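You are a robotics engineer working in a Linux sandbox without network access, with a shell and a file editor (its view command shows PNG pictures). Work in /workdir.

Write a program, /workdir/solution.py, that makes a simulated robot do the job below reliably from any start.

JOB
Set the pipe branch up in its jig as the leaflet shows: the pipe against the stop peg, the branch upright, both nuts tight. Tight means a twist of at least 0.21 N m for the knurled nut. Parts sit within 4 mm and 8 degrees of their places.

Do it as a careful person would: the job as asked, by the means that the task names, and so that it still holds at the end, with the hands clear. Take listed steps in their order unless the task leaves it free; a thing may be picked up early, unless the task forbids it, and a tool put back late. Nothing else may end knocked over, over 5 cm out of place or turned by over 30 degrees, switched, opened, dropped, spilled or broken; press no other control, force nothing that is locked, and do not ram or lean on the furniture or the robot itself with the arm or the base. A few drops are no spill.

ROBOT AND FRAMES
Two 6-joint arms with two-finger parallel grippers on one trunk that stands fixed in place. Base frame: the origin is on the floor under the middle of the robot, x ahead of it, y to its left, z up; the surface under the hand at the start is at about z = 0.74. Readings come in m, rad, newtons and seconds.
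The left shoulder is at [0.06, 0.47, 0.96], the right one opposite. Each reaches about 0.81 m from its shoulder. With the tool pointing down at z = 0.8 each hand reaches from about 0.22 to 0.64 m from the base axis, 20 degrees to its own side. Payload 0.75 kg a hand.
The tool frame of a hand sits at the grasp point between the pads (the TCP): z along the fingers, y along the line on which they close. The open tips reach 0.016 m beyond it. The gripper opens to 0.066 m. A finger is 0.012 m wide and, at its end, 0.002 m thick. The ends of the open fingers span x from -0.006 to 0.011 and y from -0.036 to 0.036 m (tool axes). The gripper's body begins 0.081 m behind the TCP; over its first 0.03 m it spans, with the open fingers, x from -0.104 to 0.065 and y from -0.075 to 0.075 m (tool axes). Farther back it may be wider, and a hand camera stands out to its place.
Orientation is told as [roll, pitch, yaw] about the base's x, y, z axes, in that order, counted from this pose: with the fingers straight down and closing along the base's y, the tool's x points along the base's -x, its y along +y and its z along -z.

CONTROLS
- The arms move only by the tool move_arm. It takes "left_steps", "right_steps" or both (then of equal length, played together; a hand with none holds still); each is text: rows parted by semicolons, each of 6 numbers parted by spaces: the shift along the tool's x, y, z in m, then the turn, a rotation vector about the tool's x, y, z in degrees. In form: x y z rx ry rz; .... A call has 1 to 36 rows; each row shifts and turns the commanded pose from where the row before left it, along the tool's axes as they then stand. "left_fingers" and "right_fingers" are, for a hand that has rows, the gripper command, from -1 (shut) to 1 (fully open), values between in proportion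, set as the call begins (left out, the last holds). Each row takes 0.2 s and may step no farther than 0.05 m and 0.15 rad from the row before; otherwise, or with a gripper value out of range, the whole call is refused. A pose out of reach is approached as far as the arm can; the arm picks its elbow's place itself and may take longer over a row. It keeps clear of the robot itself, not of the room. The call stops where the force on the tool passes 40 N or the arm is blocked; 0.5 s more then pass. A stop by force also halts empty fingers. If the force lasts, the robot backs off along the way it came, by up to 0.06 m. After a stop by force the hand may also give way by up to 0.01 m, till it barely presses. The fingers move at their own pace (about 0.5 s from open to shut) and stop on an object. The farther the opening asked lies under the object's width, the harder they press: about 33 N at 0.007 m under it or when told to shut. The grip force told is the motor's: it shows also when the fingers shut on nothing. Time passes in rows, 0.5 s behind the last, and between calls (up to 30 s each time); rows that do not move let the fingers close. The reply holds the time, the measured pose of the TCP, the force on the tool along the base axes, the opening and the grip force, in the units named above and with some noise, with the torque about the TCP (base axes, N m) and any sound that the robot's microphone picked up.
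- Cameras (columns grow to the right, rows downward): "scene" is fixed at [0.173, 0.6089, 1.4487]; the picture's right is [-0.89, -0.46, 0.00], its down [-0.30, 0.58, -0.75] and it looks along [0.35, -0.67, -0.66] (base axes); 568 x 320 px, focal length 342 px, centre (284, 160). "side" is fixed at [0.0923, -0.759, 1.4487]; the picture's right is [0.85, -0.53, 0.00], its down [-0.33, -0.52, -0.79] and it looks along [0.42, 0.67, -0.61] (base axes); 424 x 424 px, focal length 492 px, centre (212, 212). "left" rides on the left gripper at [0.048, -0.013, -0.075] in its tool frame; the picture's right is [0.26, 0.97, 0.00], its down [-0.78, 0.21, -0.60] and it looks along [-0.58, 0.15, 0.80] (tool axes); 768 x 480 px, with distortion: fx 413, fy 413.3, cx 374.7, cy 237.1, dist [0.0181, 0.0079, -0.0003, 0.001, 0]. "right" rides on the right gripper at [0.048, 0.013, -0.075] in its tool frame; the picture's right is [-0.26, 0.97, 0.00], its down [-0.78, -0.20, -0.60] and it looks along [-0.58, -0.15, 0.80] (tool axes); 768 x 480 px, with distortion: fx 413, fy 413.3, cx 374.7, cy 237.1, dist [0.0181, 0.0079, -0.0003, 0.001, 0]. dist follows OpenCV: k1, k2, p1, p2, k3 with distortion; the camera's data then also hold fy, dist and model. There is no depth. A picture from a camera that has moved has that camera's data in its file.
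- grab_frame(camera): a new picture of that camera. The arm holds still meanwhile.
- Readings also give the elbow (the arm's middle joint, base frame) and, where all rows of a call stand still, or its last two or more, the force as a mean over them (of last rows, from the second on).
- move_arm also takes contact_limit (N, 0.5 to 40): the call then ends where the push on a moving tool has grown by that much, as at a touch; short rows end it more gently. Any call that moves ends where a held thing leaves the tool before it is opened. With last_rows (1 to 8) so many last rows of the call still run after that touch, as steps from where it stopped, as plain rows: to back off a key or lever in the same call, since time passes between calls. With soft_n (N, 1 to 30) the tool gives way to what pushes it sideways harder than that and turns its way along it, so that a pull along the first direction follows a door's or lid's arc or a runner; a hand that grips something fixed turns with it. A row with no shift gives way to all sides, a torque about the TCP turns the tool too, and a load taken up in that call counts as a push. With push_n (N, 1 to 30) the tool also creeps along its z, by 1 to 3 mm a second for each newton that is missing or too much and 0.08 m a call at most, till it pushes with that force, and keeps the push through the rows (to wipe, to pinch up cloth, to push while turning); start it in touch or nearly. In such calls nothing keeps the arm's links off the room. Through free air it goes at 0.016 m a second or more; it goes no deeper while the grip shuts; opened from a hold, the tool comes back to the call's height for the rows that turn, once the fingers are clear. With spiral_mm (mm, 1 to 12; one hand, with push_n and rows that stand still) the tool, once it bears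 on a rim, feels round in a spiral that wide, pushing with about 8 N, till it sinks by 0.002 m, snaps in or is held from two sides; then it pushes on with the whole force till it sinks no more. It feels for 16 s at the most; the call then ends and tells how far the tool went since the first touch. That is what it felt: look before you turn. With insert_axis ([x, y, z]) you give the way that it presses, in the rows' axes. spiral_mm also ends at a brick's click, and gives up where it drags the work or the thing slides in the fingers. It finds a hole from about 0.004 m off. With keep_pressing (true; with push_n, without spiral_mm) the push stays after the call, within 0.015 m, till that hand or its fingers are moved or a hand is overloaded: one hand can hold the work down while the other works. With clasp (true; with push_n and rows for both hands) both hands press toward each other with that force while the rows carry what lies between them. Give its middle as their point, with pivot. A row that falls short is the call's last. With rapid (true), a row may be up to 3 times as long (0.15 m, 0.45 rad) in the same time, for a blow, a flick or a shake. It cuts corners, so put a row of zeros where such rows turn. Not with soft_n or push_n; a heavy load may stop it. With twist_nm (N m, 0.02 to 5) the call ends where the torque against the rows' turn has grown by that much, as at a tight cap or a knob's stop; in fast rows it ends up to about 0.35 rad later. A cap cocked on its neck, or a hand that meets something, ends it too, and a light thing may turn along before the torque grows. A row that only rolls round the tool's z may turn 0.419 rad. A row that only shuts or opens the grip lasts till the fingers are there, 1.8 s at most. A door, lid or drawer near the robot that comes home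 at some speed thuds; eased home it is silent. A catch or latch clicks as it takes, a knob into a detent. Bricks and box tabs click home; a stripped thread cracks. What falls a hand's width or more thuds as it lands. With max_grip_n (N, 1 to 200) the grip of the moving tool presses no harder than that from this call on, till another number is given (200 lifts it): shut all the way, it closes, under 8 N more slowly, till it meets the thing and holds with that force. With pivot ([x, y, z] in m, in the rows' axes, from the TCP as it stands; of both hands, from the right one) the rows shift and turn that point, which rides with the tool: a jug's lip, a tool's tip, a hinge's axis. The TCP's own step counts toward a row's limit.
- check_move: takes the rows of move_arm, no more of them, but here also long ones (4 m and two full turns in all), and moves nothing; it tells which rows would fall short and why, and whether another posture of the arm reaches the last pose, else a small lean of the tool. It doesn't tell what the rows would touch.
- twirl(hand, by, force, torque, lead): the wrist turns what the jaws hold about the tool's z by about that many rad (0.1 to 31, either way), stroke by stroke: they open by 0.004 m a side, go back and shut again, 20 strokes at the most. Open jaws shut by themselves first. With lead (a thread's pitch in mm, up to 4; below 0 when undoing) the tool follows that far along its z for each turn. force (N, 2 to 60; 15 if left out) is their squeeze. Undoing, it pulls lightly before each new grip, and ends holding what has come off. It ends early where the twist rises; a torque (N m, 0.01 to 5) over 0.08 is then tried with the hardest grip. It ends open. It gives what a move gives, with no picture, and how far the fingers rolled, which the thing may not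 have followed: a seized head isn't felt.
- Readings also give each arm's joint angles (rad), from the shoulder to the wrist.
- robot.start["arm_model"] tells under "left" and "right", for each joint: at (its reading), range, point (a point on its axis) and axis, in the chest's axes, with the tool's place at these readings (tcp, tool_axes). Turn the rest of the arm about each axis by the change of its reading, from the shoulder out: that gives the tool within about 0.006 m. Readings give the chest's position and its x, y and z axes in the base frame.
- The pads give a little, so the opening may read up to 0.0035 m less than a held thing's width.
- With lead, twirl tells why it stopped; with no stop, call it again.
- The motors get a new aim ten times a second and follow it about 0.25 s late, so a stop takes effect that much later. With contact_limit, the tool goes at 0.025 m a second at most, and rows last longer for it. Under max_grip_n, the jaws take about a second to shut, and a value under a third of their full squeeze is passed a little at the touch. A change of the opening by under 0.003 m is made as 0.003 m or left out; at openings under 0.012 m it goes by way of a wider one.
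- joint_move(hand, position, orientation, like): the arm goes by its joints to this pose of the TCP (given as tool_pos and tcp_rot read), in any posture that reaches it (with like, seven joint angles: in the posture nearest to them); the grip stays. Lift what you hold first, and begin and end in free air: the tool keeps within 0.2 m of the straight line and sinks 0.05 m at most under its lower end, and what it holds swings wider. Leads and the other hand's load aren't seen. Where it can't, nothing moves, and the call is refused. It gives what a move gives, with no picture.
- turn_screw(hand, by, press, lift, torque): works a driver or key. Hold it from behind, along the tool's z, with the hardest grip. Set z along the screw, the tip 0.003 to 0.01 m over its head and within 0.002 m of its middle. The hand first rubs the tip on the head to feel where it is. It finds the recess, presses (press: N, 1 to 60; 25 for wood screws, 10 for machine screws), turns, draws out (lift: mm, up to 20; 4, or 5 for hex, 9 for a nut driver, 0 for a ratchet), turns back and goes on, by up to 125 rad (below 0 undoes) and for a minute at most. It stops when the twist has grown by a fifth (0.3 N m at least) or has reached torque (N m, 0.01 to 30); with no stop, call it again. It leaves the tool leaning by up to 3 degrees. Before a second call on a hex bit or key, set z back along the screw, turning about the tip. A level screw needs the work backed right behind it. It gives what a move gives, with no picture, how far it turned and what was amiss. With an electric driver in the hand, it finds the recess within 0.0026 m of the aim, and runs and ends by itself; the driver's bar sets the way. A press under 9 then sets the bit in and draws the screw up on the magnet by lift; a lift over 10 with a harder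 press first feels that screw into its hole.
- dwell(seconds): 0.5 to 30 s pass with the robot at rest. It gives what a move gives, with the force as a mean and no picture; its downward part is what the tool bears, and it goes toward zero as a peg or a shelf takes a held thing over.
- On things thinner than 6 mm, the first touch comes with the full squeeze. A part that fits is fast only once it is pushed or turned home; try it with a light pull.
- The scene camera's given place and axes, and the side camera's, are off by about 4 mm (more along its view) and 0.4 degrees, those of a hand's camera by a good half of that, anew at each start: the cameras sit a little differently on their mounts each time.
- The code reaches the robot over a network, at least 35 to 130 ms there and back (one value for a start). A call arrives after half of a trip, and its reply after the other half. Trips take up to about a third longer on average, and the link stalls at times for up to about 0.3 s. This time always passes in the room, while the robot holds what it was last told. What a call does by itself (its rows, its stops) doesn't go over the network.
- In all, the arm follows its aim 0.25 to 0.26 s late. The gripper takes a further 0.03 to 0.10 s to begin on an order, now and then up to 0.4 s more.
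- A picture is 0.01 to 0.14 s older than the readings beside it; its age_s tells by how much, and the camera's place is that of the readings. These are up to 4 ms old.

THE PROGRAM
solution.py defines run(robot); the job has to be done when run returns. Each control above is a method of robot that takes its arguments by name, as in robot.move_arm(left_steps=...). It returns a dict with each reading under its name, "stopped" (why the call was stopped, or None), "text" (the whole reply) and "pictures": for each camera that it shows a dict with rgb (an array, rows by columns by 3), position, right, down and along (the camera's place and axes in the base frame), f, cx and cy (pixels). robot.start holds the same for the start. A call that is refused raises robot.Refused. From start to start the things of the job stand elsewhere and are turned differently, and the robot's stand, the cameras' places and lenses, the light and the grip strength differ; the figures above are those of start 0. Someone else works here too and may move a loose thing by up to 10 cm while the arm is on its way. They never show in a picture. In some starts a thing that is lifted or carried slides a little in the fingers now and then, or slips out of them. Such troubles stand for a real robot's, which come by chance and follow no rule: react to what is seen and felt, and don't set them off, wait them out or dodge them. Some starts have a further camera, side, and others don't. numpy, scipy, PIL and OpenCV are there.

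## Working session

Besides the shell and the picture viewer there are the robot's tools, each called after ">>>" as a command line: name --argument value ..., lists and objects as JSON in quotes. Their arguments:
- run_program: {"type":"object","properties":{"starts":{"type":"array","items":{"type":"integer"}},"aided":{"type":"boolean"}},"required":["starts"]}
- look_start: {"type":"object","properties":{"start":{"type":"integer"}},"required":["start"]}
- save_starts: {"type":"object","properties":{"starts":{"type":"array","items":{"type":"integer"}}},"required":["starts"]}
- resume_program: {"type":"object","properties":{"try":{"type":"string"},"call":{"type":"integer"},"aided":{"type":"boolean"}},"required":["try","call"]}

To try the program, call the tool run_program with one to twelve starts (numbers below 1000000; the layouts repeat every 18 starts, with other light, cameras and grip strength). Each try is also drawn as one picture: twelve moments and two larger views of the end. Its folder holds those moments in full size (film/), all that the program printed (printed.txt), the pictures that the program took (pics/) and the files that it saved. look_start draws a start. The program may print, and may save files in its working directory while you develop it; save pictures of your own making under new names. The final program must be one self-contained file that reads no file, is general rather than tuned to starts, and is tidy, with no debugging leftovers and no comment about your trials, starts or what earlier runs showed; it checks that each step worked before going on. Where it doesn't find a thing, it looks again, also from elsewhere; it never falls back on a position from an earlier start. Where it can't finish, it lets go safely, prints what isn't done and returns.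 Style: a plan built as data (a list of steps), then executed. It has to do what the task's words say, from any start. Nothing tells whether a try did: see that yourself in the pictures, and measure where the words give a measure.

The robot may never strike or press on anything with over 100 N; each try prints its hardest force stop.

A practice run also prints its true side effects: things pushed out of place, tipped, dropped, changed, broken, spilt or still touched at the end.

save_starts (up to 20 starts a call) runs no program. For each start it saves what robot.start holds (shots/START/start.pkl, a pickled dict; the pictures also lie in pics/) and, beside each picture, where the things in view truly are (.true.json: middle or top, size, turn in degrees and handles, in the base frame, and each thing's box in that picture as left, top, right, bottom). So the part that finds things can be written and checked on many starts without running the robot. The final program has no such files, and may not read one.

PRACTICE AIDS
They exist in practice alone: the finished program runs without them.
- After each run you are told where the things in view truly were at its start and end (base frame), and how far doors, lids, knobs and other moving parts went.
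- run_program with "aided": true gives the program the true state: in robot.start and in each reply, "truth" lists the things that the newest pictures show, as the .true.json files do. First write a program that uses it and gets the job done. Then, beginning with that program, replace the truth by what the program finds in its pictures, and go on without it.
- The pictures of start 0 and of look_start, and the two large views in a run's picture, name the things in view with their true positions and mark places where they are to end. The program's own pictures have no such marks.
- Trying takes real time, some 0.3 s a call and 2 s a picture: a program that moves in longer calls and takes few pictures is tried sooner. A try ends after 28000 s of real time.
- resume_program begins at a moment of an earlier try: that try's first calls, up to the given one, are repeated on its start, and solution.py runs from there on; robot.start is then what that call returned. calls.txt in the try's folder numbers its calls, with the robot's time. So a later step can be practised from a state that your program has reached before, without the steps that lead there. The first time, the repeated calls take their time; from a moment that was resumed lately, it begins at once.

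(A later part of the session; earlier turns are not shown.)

```bash
cd /workdir && cat src/40_arm* src/45_view*
```

```text
# ---------------------------------------------------------------- the arms

UPPER_ARM, ELBOW_BEND, FOREARM, HAND = 0.30585, 11.227 * DEG, 0.3, 0.1998
SHOULDER = np.array([0.06, 0.47, 0.96])
TOOL_DOWN = pose(np.diag([-1.0, 1.0, -1.0]))
JOINTS_LOW = np.array([-0.9, -1.2, 0.6, -2.6, 0.25, -2.95])
JOINTS_HIGH = np.array([1.9, 1.12, 2.75, 2.6, 2.1, 2.95])
OFFSET_SPREAD = np.array([1.0, 0.6, 0.6, 2.5, 1.3, 4.5]) * DEG
SLACK = doubt(0.6, 0.15, at_mm(z=-100))
# How far a joint's command leads it while it turns one way or the other against its friction.
LEAD_UP = np.array([3, -8, 7, 2, 0, 5]) * 1e-3
LEAD_DOWN = np.array([-2, -48, -6, -3, -9, -3]) * 1e-3
# Forces on the tool that the joints' friction alone does not explain: a light push, a firm one, and a block.
LIGHT, FIRM, BLOCKED = 5.5, 16, np.array([24, 24, 12])


class Trouble(Exception):
    """Something did not go as planned."""


class Arm:
    """One arm. Its joints are told as they read, its poses as they truly are in the world."""

    def __init__(self, robot, name, belief, base):
        self.robot, self.name, self.belief, self.base = robot, name, belief, base
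        self.sign = 1 if name == "right" else -1
        self.shoulder = SHOULDER * [1, -self.sign, 1]
        self.offsets = belief.add(np.zeros(6), np.diag(OFFSET_SPREAD ** 2))
        self.slack = belief.add(np.eye(4), SLACK)
        self.joints = None
        self.read(robot.start)
        self.aim = self.told
        self.told_mount = inverse(self.told) @ Picture(robot.start["pictures"][name]).told
        self.mount = belief.add(self.told_mount, doubt([2, 2, 3.5], 0.25))
        self.wood = None
        self.load = None            # the part that the fingers hold, ...
        self.width = WIDEST         # ... and its width between them

    # kinematics

    def frames(self, q):
        """The frames of the six joints and of the tool, in the base frame."""
        s = self.sign
        waist = shift(*self.shoulder) @ rot_z(s * q[0])
        elbow = waist @ rot_y(q[1] + ELBOW_BEND) @ shift(z=UPPER_ARM) @ rot_y(q[2] - ELBOW_BEND - np.pi / 2)
        wrist = elbow @ shift(FOREARM) @ rot_x(s * q[3])
        tool = wrist @ rot_y(q[4]) @ rot_x(s * q[5]) @ shift(HAND) @ rot_y(np.pi / 2)
        return waist, elbow, wrist, tool

    def forward(self, q):
        return self.frames(q)[-1]

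    def jacobian(self, q):
        """The step of the tool, in its own frame, for a small turn of each joint."""
        waist, elbow, wrist, tool = self.frames(q)
        axes = ((waist, 5, self.sign), (waist, 4, 1), (elbow, 4, 1), (wrist, 3, self.sign), (wrist, 4, 1),
                (tool, 5, self.sign))
        return np.array([sign * adjoint(inverse(tool) @ frame)[:, k] for frame, k, sign in axes]).T

    def backward(self, tools):
        """The joints that put the tool at these poses in the base frame; NaN out of reach."""
        rot = tools[..., :3, :3]
        x, y, z = np.moveaxis(tools[..., :3, 3] - HAND * rot[..., 2] - self.shoulder, -1, 0)
        cosine = (x * x + y * y + z * z - UPPER_ARM ** 2 - FOREARM ** 2) / (2 * UPPER_ARM * FOREARM)
        bend = np.arccos(np.where(abs(cosine) <= 1, cosine, np.nan))
        waist = np.arctan2(y, x)
        upper = np.arctan2(np.hypot(x, y), z) - np.arctan2(FOREARM * np.sin(bend), UPPER_ARM + FOREARM * cosine)
        slope = upper + bend
        along = np.stack([np.sin(slope) * np.cos(waist), np.sin(slope) * np.sin(waist), np.cos(slope)], -1)
        aside = np.stack([-np.sin(waist), np.cos(waist), 0 * waist], -1)
        n = np.stack([along, aside, np.cross(along, aside)], -2) @ rot
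        return np.stack([self.sign * waist, upper - ELBOW_BEND, bend + ELBOW_BEND,
                         self.sign * np.arctan2(n[..., 1, 2], -n[..., 2, 2]), np.arccos(np.clip(n[..., 0, 2], -1, 1)),
                         self.sign * np.arctan2(n[..., 0, 1], -n[..., 0, 0])], -1)

    def joints_for(self, hands):
        return self.backward(inverse(self.base.value) @ hands @ inverse(self.slack.value)) - self.offsets.value

    def hand_at(self, joints):
        return self.base.value @ self.forward(joints + self.offsets.value) @ self.slack.value

    @property
    def hand(self):
        return self.hand_at(self.joints)

    def room(self, hands):
        """How far the joints stay inside their working range at these poses; below zero outside."""
        q = self.joints_for(hands)
        return np.nan_to_num(np.minimum(q - JOINTS_LOW, JOINTS_HIGH - q).min(-1), nan=-1)

    # readings

    def read(self, reply):
        key = self.name + "_"
        rot = Rotation.from_euler("xyz", reply[key + "tcp_rot"]).as_matrix()
        self.told = pose(rot, reply[key + "tool_pos"]) @ TOOL_DOWN
        self.opening = reply[key + "gripper_width"]
        self.force = np.array(reply[key + "force"])
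        self.moment = np.array(reply[key + "moment"])
        self.arrive(np.delete(reply[key + "joint angles"], 2))

    @property
    def gripping(self):
        return -5 * MM < self.opening - self.width < 3 * MM

    def arrive(self, joints):
        """Takes on a new posture, in which less is known of the arm's slack."""
        if self.joints is not None:
            kept = np.exp(-np.sqrt(np.abs(joints - self.joints).max() / 0.3))
            self.slack.value = nudge(kept * step_of(self.slack.value))
            self.belief.fade(self.slack, kept, (1 - kept ** 2) * SLACK)
        self.joints = joints

    # motion

    def send(self, path, fingers=None, **options):
        """Commands a path of joints, a row for each; returns why it was stopped, if it was."""
        if np.isnan(path).any():
            raise Trouble("the way is out of reach")
        if fingers is not None:
            options[self.name + "_fingers"] = float(np.clip(2 * fingers / WIDEST - 1, -1, 1))
        for first in range(0, len(path), 36):
            rows, aim = [], self.aim
            for joints in path[first:first + 36]:
                step = step_of(inverse(aim) @ self.forward(joints))
                row = np.r_[step[:3].round(4), (step[3:] / DEG).round(2)]
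                aim = aim @ nudge(row * [1, 1, 1, DEG, DEG, DEG])
                rows.append(" ".join(f"{value:.4f}" for value in row))
            reply = self.robot.move_arm(**{self.name + "_steps": "; ".join(rows)}, **options)
            self.read(reply)
            self.aim = aim
            stopped = reply["stopped"] or ("out of reach" if "out of reach" in reply["text"] else None)
            if stopped:
                self.settle()
                return stopped
        return None

    def settle(self):
        """Gives the arm a known command that keeps it where it is."""
        joints = self.joints + (LEAD_UP + LEAD_DOWN) / 2
        aim, self.aim = self.forward(joints), self.told
        angles = Rotation.from_matrix((aim @ TOOL_DOWN)[:3, :3]).as_euler("xyz")
        try:
            self.read(self.robot.joint_move(hand=self.name, position=aim[:3, 3].tolist(), orientation=angles.tolist(),
                                            like=np.insert(joints, 2, 0).tolist()))
        except self.robot.Refused:
            return
        self.aim = aim

    def move(self, path, **options):
        stopped = self.send(path, **options)
        if stopped:
            raise Trouble(f"the {self.name} arm was stopped: {stopped}")

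    @property
    def command(self):
        return self.backward(self.aim)

    @property
    def lag(self):
        """From the tool to where it is commanded to be."""
        return (self.aim - self.told)[:3, 3]

    def rows_for(self, a, b, pace):
        step = step_of(inverse(self.forward(a)) @ self.forward(b))
        return max(np.linalg.norm(step[:3]) / pace, np.linalg.norm(step[3:]) / min(0.13, 6 * pace + 0.02),
                   np.abs(b - a).max() / 0.2)

    def paced(self, path, pace):
        """Rows that lead the joints along a path, starting and stopping softly, at a pace in metres a row."""
        commands = [self.command]
        lead, moved = np.clip(self.command - self.joints, LEAD_DOWN, LEAD_UP), np.zeros(6)
        for before, joints in zip([self.joints, *path], path):
            moved = np.clip(moved + joints - before, -0.005, 0.005)
            lead = np.where(moved > 0.003, LEAD_UP, np.where(moved < -0.003, LEAD_DOWN, lead))
            commands.append(joints + lead)
        if np.isnan(commands).any():
            raise Trouble("the way is out of reach")
        length = np.r_[0, np.cumsum([self.rows_for(a, b, pace) + 1e-6 for a, b in zip(commands, commands[1:])])]
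        count = int(length[-1] + 2.7)
        steps = np.minimum(np.minimum(np.arange(1, count + 1), np.arange(count, 0, -1) - 0.3) / 2, 1)
        marks = np.cumsum(steps) / steps.sum() * length[-1]
        return np.array([np.interp(marks, length, column) for column in np.array(commands).T]).T

    def path_through(self, stops):
        """Straight in the joints from each posture to the next."""
        return np.vstack([np.linspace(a, b, int(np.abs(b - a).max() / 0.04) + 5)[1:]
                          for a, b in zip([self.joints, *stops], stops)])

    def swing(self, stops, **options):
        self.move(self.paced(self.path_through(stops), 0.035), **options)

    def path_along(self, goals):
        """Straight in the world from each pose of the hand to the next."""
        hands = []
        for start, goal in zip([self.hand, *goals], goals):
            step = step_of(inverse(start) @ goal)
            count = int(max(np.linalg.norm(step[:3]) / 0.004, np.linalg.norm(step[3:]) / 0.03)) + 1
            hands += [start @ nudge(step * (k + 1) / count) for k in range(count)]
        return self.joints_for(np.array(hands))

    def glide(self, *goals, pace=0.015, **options):
        self.move(self.paced(self.path_along(goals), pace), **options)

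    def inch(self, way, twist=np.zeros(3), pivot=np.zeros(3)):
        """Shifts the command slowly along the base axes and turns it about a point of the hand."""
        count = int(max(np.linalg.norm(way) / (1.2 * MM), np.linalg.norm(twist) / 0.006)) + 1
        point = carry(self.aim, pivot)
        self.move(self.backward(np.array([shift(*(point + t * way)) @ turn(t * twist) @ shift(*-point) @ self.aim
                                          for t in np.arange(1, count + 1) / count])))

    def stir(self, radius):
        """Takes the command once round a level circle, and back to its middle."""
        angles = np.linspace(0, 2.5 * np.pi, 21)[1:]
        reach = radius * np.minimum(np.minimum(np.arange(1, 21), np.arange(19, -1, -1)) / 3, 1)
        self.move(self.backward(np.array([shift(r * np.cos(a), r * np.sin(a)) @ self.aim
                                          for r, a in zip(reach, angles)])))

    def creep(self, goal, key, back=UP, within=0.7 * MM):
        """Brings the hand down to a pose in small steps, on a line that leads back from it.

        The point key of the hand is kept on that line. Tells whether nothing was in the way.
        """
        slant = back / back[2]
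        for _ in range(24):
            hand = self.hand
            error = carry(goal, key) - carry(hand, key)
            height = max(-error[2], 0)
            aside = (error + height * slant) * [1, 1, 0]
            twist = step_of(goal @ inverse(hand))[3:]
            twist *= np.linalg.norm(twist) > DEG
            if np.linalg.norm(aside) < within and height < 1.2 * within:
                break
            if (np.r_[np.abs(self.force[:2]), self.force[2]] > BLOCKED).any():
                return False
            on_line = np.linalg.norm(aside) < 2 * within + 0.06 * height
            drop = min(0.75 * height + 0.3 * MM, 8 * MM) * on_line * (height > 0.6 * within)
            self.inch(0.9 * aside - drop * slant, 0.6 * twist, key)
        return True

    def set_fingers(self, opening):
        self.move([self.command] * 4, fingers=opening)


# ---------------------------------------------------------------- looking

FIT_TRUST = 0.4     # neighbouring edge points share their errors


class View:
    """A picture from a hand's camera, with the posture in which it was taken."""

    def __init__(self, arm, data):
        self.arm, self.opening = arm, arm.opening
        self.picture = Picture(data)
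        self.joints = arm.backward(self.picture.told @ inverse(arm.told_mount))
        self.picture.cover(finger_hulls(arm.opening), inverse(arm.mount.value))
        self.resume()

    def resume(self):
        """Makes this the view that the belief about the arm speaks of."""
        self.arm.arrive(self.joints)
        self.camera = self.arm.hand @ self.arm.mount.value
        return self

    def links(self, place):
        """How the errors of the arm make a thing at this place in the world seem to move."""
        arm, back = self.arm, inverse(place)
        joints = self.joints + arm.offsets.value
        tool = arm.base.value @ arm.forward(joints)
        return [(arm.base, -adjoint(back @ arm.base.value)),
                (arm.offsets, -adjoint(back @ tool) @ arm.jacobian(joints)),
                (arm.slack, -adjoint(back @ tool @ arm.slack.value)),
                (arm.mount, -adjoint(back @ self.camera))]

    def match(self, shape, seen_at, spread, screens=(), tries=1):
        """Fits a shape within a spread, from other starts too while the fit is poor."""
        back = inverse(self.camera)
        screens = [(other, back @ at) for other, at in screens]
        rng = np.random.default_rng(tries)
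        best = fit(self.picture, shape, seen_at, spread, screens)
        for _ in range(tries - 1):
            if best.support > 0.5:
                break
            start = rng.multivariate_normal(np.zeros(6), spread, check_valid="ignore")
            best = max(best, fit(self.picture, shape, seen_at, spread, screens, start), key=lambda f: f.score)
        return best

    def learn(self, links, found):
        if found.good:
            self.arm.belief.learn(links, FIT_TRUST * found.info, FIT_TRUST * found.pull)
            self.camera = self.arm.hand @ self.arm.mount.value
        return found

    def check_mount(self):
        """Learns from the fingers' edges how the camera sits on the hand."""
        mount = self.arm.mount
        links = [(mount, -adjoint(mount.value))]
        hulls, self.picture.fingers = self.picture.fingers, []
        found = self.match(finger_tips(self.opening), inverse(mount.value), self.arm.belief.spread(links))
        self.picture.fingers = hulls
        return self.learn(links, found)

    def check_jig(self, screens=(), tries=1):
        """Learns from the jig where the camera is."""
        links = self.links(np.eye(4))
        return self.learn(links, self.match(JIG, inverse(self.camera), self.arm.belief.spread(links), screens, tries))

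    def discover_jig(self):
        """The same while the jig's place is known only roughly."""
        start, cover = plate_step(self)
        links = self.links(np.eye(4))
        found = fit(self.picture, JIG, inverse(self.camera), self.arm.belief.spread(links), start=start)
        return cover > 0.4 and self.learn(links, found).good

    def check_part(self, part, screens=(), tries=1):
        """Learns where a part is, on the table or in this hand."""
        if part is self.arm.load:
            seen_at = inverse(self.arm.mount.value) @ part.guess.value
            links = [(part.guess, np.eye(6)), (self.arm.mount, -adjoint(inverse(seen_at)))]
        else:
            seen_at = inverse(self.camera) @ part.at
            links = [(part.guess, np.eye(6)), *self.links(part.at)]
        return self.learn(links, self.match(part.kind.shape, seen_at, self.arm.belief.spread(links), screens, tries))

    def try_pose(self, shape, at, spread, screens=()):
        """Fits a shape near a pose and learns nothing."""
        return self.match(shape, inverse(self.camera) @ at, spread + self.arm.belief.spread(self.links(at)), screens)
```

```bash
cd /workdir && cat src/50_search* src/60_plan*
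```

```text
# ---------------------------------------------------------------- finding things by their colour

# Colours are told against the table's wood, as Picture.colours gives them.
HUES = {"wood": (0, 0), "orange": (0.56, -0.55), "red": (0.9, 0.28), "grey": (-0.16, 0.3), "brass": (0.07, -0.42),
        "blue": (-0.6, 0.74), "brown": (0.15, -0.06)}
TINTS = {"orange": ("orange", -3, 3), "red": ("red", -3, 3), "brass": ("brass", -3, 3), "blue": ("blue", -3, 3),
         "grey": ("grey", -3, 0.25), "dark": ("grey", -3, -0.2), "light": ("grey", -0.55, 3), "wood": ("wood", -3, 3)}
WORK_AREA = np.array([[-0.27, -0.54], [0.33, 0.48]])


def wood_colour(views):
    colours = np.vstack([v.picture.colours[::4, ::4][v.picture.open_view[::4, ::4] > 0] for v in views])
    return np.median(colours[(colours[:, 0] - colours[:, 1] > 0.25) & (colours[:, 2] > 3.7)], axis=0)


def tinted(view, tint):
    """How far each pixel of a view has a tint."""
    hue, darkest, lightest = TINTS[tint]
    colours = view.picture.colours - view.arm.wood.astype(np.float32)
    near = {name: 1 / ((colours[..., 0] - a) ** 2 + (colours[..., 1] - b) ** 2 + 0.003) ** 3
            for name, (a, b) in HUES.items()}
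    shade = np.clip(np.minimum(colours[..., 2] - darkest, lightest - colours[..., 2]) / 0.3 + 0.5, 0, 1)
    return near[hue] / sum(near.values()) * shade


class Stain:
    """How much of a tint a set of views shows at points of the world, but for known bodies."""

    def __init__(self, views, tint, known=(), trim=1):
        self.views, self.masks = views, []
        for view in views:
            seen = view.picture.open_view.copy()
            for shape, at in known:
                pixels = view.picture.project(carry(inverse(view.camera) @ at, shape.skin))
                if pixels.min() > -1e4:
                    outline = cv2.convexHull(np.rint(pixels).astype(np.int32))
                    cv2.fillConvexPoly(seen, outline, 0)
                    cv2.polylines(seen, [outline], True, 0, 9)
            mask = cv2.erode(tinted(view, tint), np.ones((trim, trim), np.uint8))
            self.masks.append(np.dstack([mask * seen, seen]).astype(np.float32))

    def counts(self, points):
        """For each point, how many views show the tint there and how many show the point at all."""
        total = 0
        for view, mask in zip(self.views, self.masks):
            pixels = view.picture.project(carry(inverse(view.camera), points)).astype(np.float32)
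            total = total + cv2.remap(mask, pixels, None, cv2.INTER_NEAREST)
        return total[..., 0], total[..., 1]

    def share(self, points):
        showing, seen = self.counts(points)
        return showing / (seen + 0.2)


def laid(spots, points):
    """The points as they lie at each of the spots (x, y, heading)."""
    c, s = np.cos(spots[:, 2:]), np.sin(spots[:, 2:])
    x, y, z = points.T
    return np.stack([spots[:, :1] + c * x - s * y, spots[:, 1:2] + s * x + c * y, z + 0 * c], -1)


def climb(score, spots, reach, count):
    """Takes the best spots that lie apart and improves each by trial; returns them with their scores."""
    rng = np.random.default_rng(0)
    picked = []
    for spot in spots[np.argsort(-score(spots))[:300]]:
        if len(picked) < count and all(np.hypot(*(spot - other)[:2]) > 2.5 * reach[0] for other in picked):
            picked.append(spot)
    picked = np.array(picked)
    for width in (1, 0.7, 0.5, 0.3, 0.2):
        trials = picked[:, None] + width * np.vstack([np.zeros(3), rng.normal(size=(24, 3))]) * reach
        scores = score(trials.reshape(-1, 3)).reshape(len(picked), -1)
        picked = trials[np.arange(len(picked)), scores.argmax(1)]
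    return picked, scores.max(1)


def plate_step(view):
    """The step that lays the jig's plate over the blue patch in a view, and how well it then covers it."""
    stain = Stain([view], "blue")
    top = JIG.skin[np.abs(JIG.skin[:, 2] - PLATE_TOP * MM) < 1.5 * MM]
    top = some(top, 250)

    def score(spots):
        blue, seen = stain.counts(laid(spots, top))
        return (2 * blue - seen).mean(1)

    spots = np.random.default_rng(0).uniform(-1, 1, (3000, 3)) * [0.15, 0.2, 0.25]
    spots, scores = climb(score, spots, np.array([0.012, 0.012, 0.08]), 4)
    x, y, angle = spots[scores.argmax()]
    return np.array([x, y, 0, 0, 0, angle]), scores.max()


def table_grid(area, step):
    return np.stack(np.meshgrid(*(np.arange(a, b, step) for a, b in area.T), indexing="ij"), -1)


def likely_poses(stain, kind, rest, area, count):
    """Poses in the area at which the tint fills the part, resting like this, and ends round it."""
    inside, halo = some(carry(rest, kind.shape.skin), 60), carry(rest, kind.shape.halo)
    halo = some(halo[halo[:, 2] > inside[:, 2].min()], 60)

    def score(spots):
        return stain.share(laid(spots, inside)).mean(1) - stain.share(laid(spots, halo)).mean(1)

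    middle = carry(rest, kind.shape.middle)
    cells = table_grid(area, 6 * MM)
    cells = some(cells[stain.share(np.dstack([cells, np.full(cells.shape[:2], middle[2])])) > 0.4], 500)
    if not len(cells):
        return []
    headings = np.arange(1 if lean(rest) % np.pi < 0.1 and np.ptp(kind.shape.box[:, :2], axis=0).std() < MM else 12)
    spots = np.array([(*(cell - carry(rot_z(a), middle)[:2]), a) for cell in cells for a in headings * 30 * DEG])
    spots, scores = climb(score, spots, np.array([0.005, 0.005, 0.15 * (len(headings) > 1)]), count)
    return [(value, shift(x, y) @ rot_z(angle) @ rest) for (x, y, angle), value in zip(spots, scores)]


# ---------------------------------------------------------------- what stands on the table

MAP_AREA = np.array([[-0.33, -0.66], [0.45, 0.6]])
CELL = 3 * MM
CELLS = table_grid(MAP_AREA, CELL)


class Ground:
    """A map of how high things stand on the table."""

    def __init__(self, heights):
        self.heights, self.widened = heights.astype(np.float32), {}

    @staticmethod
    def cells(points):
        index = np.rint((points[..., :2] - MAP_AREA[0]) / CELL).astype(int)
        return tuple(np.clip(index[..., k], 0, CELLS.shape[k] - 1) for k in (0, 1))

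    @classmethod
    def of_bodies(cls, bodies):
        heights = np.zeros(CELLS.shape[:2])
        for shape, at in bodies:
            points = carry(at, shape.skin)
            np.maximum.at(heights, cls.cells(points), points[:, 2])
        return cls(heights)

    @classmethod
    def of_views(cls, views, known, top=0.27):
        """Whatever is not table in any view is taken to stand there, as high as that goes on."""
        bare = Stain(views, "wood", known, trim=5)
        heights = np.zeros(CELLS.shape[:2])
        standing = np.ones(heights.shape, bool)
        for z in np.r_[np.arange(0.002, 0.06, 0.005), np.arange(0.06, top, 0.015)]:
            if not standing.any():
                break
            points = np.c_[CELLS[standing], np.full(standing.sum(), z)]
            points = np.resize(points, (len(points) // 1000 + 1, 1000, 3))
            free, seen = (c.ravel()[:standing.sum()] for c in bare.counts(points))
            standing[standing] = (free < 0.5 + 0.1 * seen) & (seen > (0.5 if z < 0.1 else -1))
            heights[standing] = z
        return cls(cv2.medianBlur(heights.astype(np.float32), 3))

    def wider(self, margin):
        if margin not in self.widened:
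            size = 2 * round(margin / CELL) + 1
            self.widened[margin] = cv2.dilate(self.heights, cv2.getStructuringElement(cv2.MORPH_ELLIPSE, (size, size)))
        return self.widened[margin]

    def plus(self, other):
        return Ground(np.maximum(self.heights, other.heights))

    def without(self, body):
        return Ground(self.heights * (Ground.of_bodies([body]).wider(12 * MM) == 0))

    def depth(self, points, margin):
        """How deep the lowest of each row of points lies in the ground, widened by a margin."""
        return (self.wider(margin)[self.cells(points)] - points[..., 2]).max(-1)


# ---------------------------------------------------------------- choosing grips

STAND_OFF = 0.07        # how far the hand stands back from a grip when it looks
TRANSFER = 4.0          # the cost of picking a part up and putting it down


def opening_for(width):
    return min(width + 14 * MM, WIDEST)


def placed(poses, points):
    return points @ np.swapaxes(poses[:, :3, :3], 1, 2) + poses[:, None, :3, 3]


def crowding(hands, opening, known, seen):
    """The cost of the hand's nearness to known bodies and to whatever else was seen; infinite for a clash."""
    fingers, body = placed(hands, finger_points(opening)), placed(hands, HAND_POINTS)
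    clash = (known.depth(fingers, 3 * MM) > -1.2 * MM) | (known.depth(body, 9 * MM) > -5 * MM)
    cost = np.where(clash, np.inf, 0)
    for ground, points, margin, above, weight in ((known, fingers, 6, 1, 1), (known, body, 21, 20, 1.5),
                                                  (seen, fingers, 0, 0, 3), (seen, fingers, 6, 0, 1),
                                                  (seen, body, 9, 5, 3), (seen, body, 21, 20, 1)):
        cost += weight * np.clip((ground.depth(points, margin * MM) / MM + above) / (above + 10), 0, 1.5)
    return cost


def hand_costs(arm, hands, opening, known, seen, rise):
    """What it costs to grip with the hand at each pose, from where it also has to back off and rise."""
    cost = np.full(len(hands), np.inf)
    tilt, roll = np.arccos(np.clip(-hands[:, 2, 2], -1, 1)), np.abs(np.arcsin(np.clip(hands[:, 2, 1], -1, 1)))
    open_ = np.flatnonzero((tilt < 58 * DEG) & (roll < 36 * DEG))
    hands = hands[open_]
    room = np.min([arm.room(h) for h in (hands, hands @ shift(z=-STAND_OFF), shift(z=rise) @ hands)], axis=0)
    open_, hands, room = open_[room > 0], hands[room > 0], room[room > 0]
    if len(open_):
        cost[open_] = ((tilt[open_] / (40 * DEG)) ** 2 + (roll[open_] / (22 * DEG)) ** 2
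                       + 2 * np.clip(1 - room / 0.25, 0, 1) ** 2 + 0.15 * np.abs(arm.joints_for(hands)[:, 5])
                       + crowding(hands, opening, known, seen))
    return cost


@dataclass
class Halt:
    """A pose at which a part may be picked up or put down, and what is round it."""
    at: np.ndarray
    known: Ground
    seen: Ground
    rise: float = 0.04
    sweep: int = 0          # through how many twins the hand has to turn on from there, clockwise
    cost: float = 0.0

    def grip_costs(self, arm, kind):
        """Costs by twin and grip."""
        hands = self.at @ kind.twins[:, None] @ kind.grips
        costs = np.full(hands.shape[:2], np.inf)
        for width in set(kind.widths):
            these = kind.widths == width
            found = hand_costs(arm, hands[:, these].reshape(-1, 4, 4), opening_for(width), self.known, self.seen,
                               self.rise)
            costs[:, these] = found.reshape(len(kind.twins), -1) + kind.costs[these] / 2
        return np.max([np.roll(costs, k, axis=0) for k in range(self.sweep + 1)], axis=0) + self.cost


@dataclass
class Transfer:
    """One arm takes a part by a grip, given in the part's frame, to a halt, where the part comes to lie at goal."""
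    arm: Arm
    grip: np.ndarray
    width: float
    halt: Halt
    goal: np.ndarray
    cost: float


def first_transfer(arms, kind, start, end, between=(), shunned=()):
    """The first move of the cheapest way from the halt start to the halt end, or None if there is no way."""
    halts = [start, end, *between]
    costs = np.array([[halt.grip_costs(arm, kind) for arm in arms] for halt in halts], np.float32)
    for hand in shunned:
        apart = np.abs(start.at @ kind.twins[:, None] @ kind.grips - hand)
        costs[0] += 5 * ((apart[..., :3, :3].max((2, 3)) < 0.3) & (apart[..., :3, 3].max(2) < 8 * MM))
    twin, costs = costs.argmin(2), costs.min(2)
    remaining = np.where(np.arange(len(halts)) == 1, 0, np.inf)
    for _ in range(3):
        onward = (remaining[:, None, None] + costs).min(0)
        remaining[2:] = TRANSFER + (costs[2:] + onward).min((1, 2), initial=np.inf)
    total = costs[0] + costs + remaining[:, None, None]
    halt, arm, grip = np.unravel_index(total.argmin(), total.shape)
    if np.isinf(total.min()):
        return None
    taken, given = kind.twins[twin[0, arm, grip]], kind.twins[twin[halt, arm, grip]]
    return Transfer(arms[arm], taken @ kind.grips[grip], kind.widths[grip], halts[halt],
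                    halts[halt].at @ given @ inverse(taken), float(total.min()))
```

```bash
cd /workdir && cat src/70_bench*
```

```text
# ---------------------------------------------------------------- the bench: getting about and finding things

TABLE_HEIGHT = 0.74
# Points of the table, in the base frame, that the left hand looks at; the right takes their mirror images.
SURVEY = [(0.36, 0.2), (0.33, 0.0), (0.55, 0.0), (0.62, 0.2), (0.58, 0.42), (0.42, 0.45), (0.28, 0.38)]
SIGHT = unit(np.array([0, -0.27, 1]))       # a line of sight that the fingers leave free, in the camera's frame
FRONT = np.array([[-0.24, -0.3], [-0.1, 0.3]])      # the strip before the jig where parts are handed over


class Missing(Exception):
    """A thing was not found anywhere."""


class Part:
    """A part, and what is believed of its pose: in the world, or in the hand that holds it."""

    def __init__(self, kind, belief):
        self.kind, self.guess = kind, belief.add(np.eye(4), doubt(1, 1))
        self.holder = None
        self.found = self.lost = False

    @property
    def at(self):
        return self.guess.value if self.holder is None else self.holder.hand @ self.guess.value

    @property
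    def body(self):
        return self.kind.shape, self.at


def lying_doubt(kind, at, scale=1.0):
    """How far a part that was spotted by its colour may be from that pose."""
    if kind is PIPE:
        return scale ** 2 * doubt([5, 3, 5], [10, 3, 2])
    level = inverse(at) @ shift(*carry(at, kind.shape.middle))
    return scale ** 2 * doubt([3, 3, 1], [0.7, 0.7, 7], level)


class Bench:
    """Both arms, and what they have seen of the table."""

    def __init__(self, robot):
        self.robot, self.belief = robot, Belief()
        self.base = self.belief.add(shift(-0.5, 0.02, -TABLE_HEIGHT), doubt([50, 60, 3], [0.3, 0.3, 2]))
        self.arms = [Arm(robot, name, self.belief, self.base) for name in ("right", "left")]
        self.active = None
        self.fitted = []            # the parts that sit in the jig
        self.overview = []          # the views of the last survey
        self.spent = []             # (kind, place) of leads from it that have been followed
        self.clutter = Ground.of_bodies([])
        self.jig = Ground.of_bodies(self.bodies())

    def bodies(self, but=None):
        return [(JIG, np.eye(4))] + [part.body for part in self.fitted if part is not but]

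    # getting about

    def park(self, arm):
        home = self.base.value @ shift(*arm.shoulder[:2], 1.1) @ shift(0.2) @ TOOL_DOWN
        self.go(arm, home)

    def use(self, arm):
        if self.active not in (None, arm):
            self.park(self.active)
        self.active = arm

    def travel(self, arm, goal, fingers=None):
        self.use(arm)
        self.go(arm, goal, fingers)

    def go(self, arm, goal, fingers=None):
        """Takes the hand to a pose by the lowest way that is clear."""
        ground = self.clutter.plus(self.jig)
        points = [HAND_POINTS, finger_points(arm.opening)]
        if arm.load:
            points.append(carry(arm.load.guess.value, some(arm.load.kind.shape.skin, 150)))
        end = arm.joints_for(goal)
        if np.isnan(end).any():
            raise Trouble("the place is out of reach")
        ways = []
        for height, reach in ((0, 1), (0.1, 0.58), (0.14, 0.57), (0.18, 0.55), (0.24, 0.48), (0.32, 0.35)):
            stops = [q for q in (self.raised(arm, h, height, reach) for h in (arm.hand, goal))
                     if height and not np.isnan(q).any()] + [end]
            hands = np.array([arm.hand_at(q) for q in (arm.joints, *arm.path_through(stops))])
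            swept = placed(hands, np.vstack(points))
            depth = np.array([ground.depth(swept, margin * MM) for margin in (0, 9, 18)])
            gone = np.r_[0, np.cumsum(np.linalg.norm(np.diff(hands[:, :3, 3], axis=0), axis=1))]
            allowed = np.maximum(depth[:, :1] - 0.4 * gone, depth[:, -1:] - 0.4 * (gone[-1] - gone))
            ways.append(((depth - np.maximum(allowed, -0.03)).max(), stops))
            if ways[-1][0] < 4 * MM:
                break
        arm.swing(min(ways, key=lambda way: way[0])[1], fingers=fingers)

    def raised(self, arm, hand, height, reach):
        """The joints with the hand at least so high and its wrist at most so far from the shoulder."""
        hand = shift(z=max(height - hand[2, 3], 0)) @ hand
        out = carry(hand, -HAND * UP) - carry(self.base.value, arm.shoulder)
        excess = np.hypot(*out[:2]) - np.sqrt(max(reach ** 2 - out[2] ** 2, 0.04))
        return arm.joints_for(shift(*-max(excess, 0) * unit(out[:2])) @ hand)

    # looking

    def snap(self, arm):
        return View(arm, self.robot.grab_frame(camera=arm.name)["pictures"][arm.name])

    def look(self, arm, *parts):
        """Takes a picture and learns from the jig and from these parts; returns their fits."""
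        view = self.snap(arm)
        others = [part for part in (*self.fitted, arm.load, *parts) if part]
        view.check_jig([part.body for part in dict.fromkeys(others)])
        return [view.check_part(part, [(JIG, np.eye(4))] + [p.body for p in dict.fromkeys(others) if p is not part], 3)
                for part in parts]

    def viewpoint(self, arm, target, distance, tilt, aside):
        """The pose, nearest to a wanted tilt and bearing, from which the camera looks at a point."""
        spot = carry(arm.mount.value, distance * SIGHT)
        bearing = np.arctan2(*(target - carry(self.base.value, arm.shoulder))[1::-1])
        choices = np.array(list(product(np.arange(-20, 60, 4), np.arange(-80, 81, 10)))) * DEG
        hands = np.array([shift(*target) @ rot_z(bearing + b) @ rot_y(-t) @ TOOL_DOWN @ shift(*-spot)
                          for t, b in choices])
        points = placed(hands, np.vstack([HAND_POINTS, finger_points(WIDEST)]))
        cost = (np.abs(choices - [tilt, aside]) @ [1, 0.6] + 10 * (arm.room(hands) < 0.04)
                + 10 * (self.jig.depth(points, 21 * MM) > -0.025)
                + 10 * np.clip(self.clutter.depth(points, 21 * MM) + 0.025, 0, 0.2))
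        return hands[cost.argmin()], cost.min()

    def overlook(self, arm, target, distance, tilt, aside):
        hand, cost = self.viewpoint(arm, target, distance, tilt, aside)
        if cost > 10:
            return []
        self.travel(arm, hand, WIDEST)
        view = self.snap(arm)
        view.check_mount()
        return [view]

    def study(self, target, distance, tilt=10 * DEG, asides=(-35 * DEG, 35 * DEG)):
        """Views of a point from several sides, by the arm that is best placed."""
        arm = min(self.arms, key=lambda a: sum(self.viewpoint(a, target, distance, tilt, b)[1] for b in asides)
                  - 0.5 * (a is self.active))
        views = []
        for aside in asides:
            for view in self.overlook(arm, target, distance, tilt, aside):
                view.check_jig([part.body for part in self.fitted])
                views.append(view)
        return views

    def survey(self, aside=0.0):
        """Looks the whole table over with both hands, and learns from the jig where their cameras truly are."""
        self.overview, self.spent = [], []
        for arm in sorted(self.arms, key=lambda a: a is not self.active):
            targets = carry(self.base.value, [(x, -arm.sign * y, TABLE_HEIGHT) for x, y in SURVEY])
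            views = [view for target in targets for view in self.overlook(arm, target, 0.43, -20 * DEG, aside)]
            if arm.wood is None:
                arm.wood = wood_colour(views)
                if not any(view.resume().discover_jig() for view in views):
                    arm.wood = None
                    raise Missing("the jig is not in sight")
            for view in views:
                view.resume().check_jig([part.body for part in self.fitted], 3)
            self.overview += views
        for view in self.overview:
            view.resume().check_jig([part.body for part in self.fitted])
        self.clutter = Ground.of_views(self.overview, self.bodies())

    # finding parts

    def leads(self, kind, views, area, rests):
        """Likely poses of a kind of part, the best first."""
        stain = Stain(views, kind.tint, [part.body for part in self.fitted])
        found = [lead for rest in rests for lead in likely_poses(stain, kind, rest, area, 10)]
        return [at for score, at in sorted(found, key=lambda lead: -lead[0]) if score > 0.3]

    def identify(self, part, views, at, scale=1.0):
        """Fits a part to the views near a pose, telling its lookalikes apart; tells whether it is there."""
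        kind, screens = part.kind, self.bodies()

        def settle(at, scale):
            self.belief.reset(part.guess, at, lying_doubt(kind, at, scale))
            return [view.resume().check_part(part, screens, 2) for view in views]

        fits = settle(at, scale)
        if len(kind.lookalikes) > 1:
            poses = part.at @ kind.lookalikes
            scores = [sum(view.try_pose(kind.shape, p, lying_doubt(kind, p, 0.7), screens).score for view in views)
                      for p in poses]
            fits = settle(poses[np.argmax(scores)], 0.7)
        fits = [found for found in fits if found.count >= 20]
        return bool(fits) and np.average([f.support for f in fits], weights=[f.count for f in fits]) > 0.42

    def inspect(self, part, lead):
        """Looks closely at a lead; returns the views if they show the part."""
        kind = part.kind
        middle = carry(lead, kind.shape.middle)
        views = self.study(middle, 0.26)
        area = middle[:2] + np.array([[-0.03], [0.03]])
        rest = shift(*-lead[:2, 3]) @ lead
        for at in ([lead, *self.leads(kind, views, area, [rest])[:2]] if views else []):
            if self.identify(part, views, at):
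                return views
        return None

    def unfollowed(self, kind, rests):
        """The best leads from the last survey that have not been followed yet."""
        followed = len(self.spent)
        for lead in self.leads(kind, self.overview, WORK_AREA, rests):
            place = lead[:3, 3]
            if len(self.spent) < followed + 3 and not any(k is kind and np.linalg.norm(place - other) < 0.02
                                                          for k, other in self.spent):
                self.spent.append((kind, place))
                yield lead

    def search(self, part):
        """Leads from ever wider searches."""
        kind = part.kind
        if not part.found:
            yield from self.unfollowed(kind, kind.rests[:1])
        else:
            last = part.at
            if not part.lost:
                yield last
            middle = carry(last, kind.shape.middle) * [1, 1, 0]
            views = self.study(middle, 0.38, -10 * DEG, np.array([-45, 0, 45]) * DEG)
            yield from self.leads(kind, views, middle[:2] + np.array([[-0.16], [0.16]]), kind.rests)[:3]
        for aside in (0, 35 * DEG):
            self.survey(aside)
            yield from self.unfollowed(kind, kind.rests)

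    def find(self, part):
        """Locates a loose part; returns close views of it."""
        for lead in self.search(part):
            views = self.inspect(part, lead)
            if views:
                part.found, part.lost = True, False
                return views
        raise Missing(f"no {part.kind.name} is to be seen")
```

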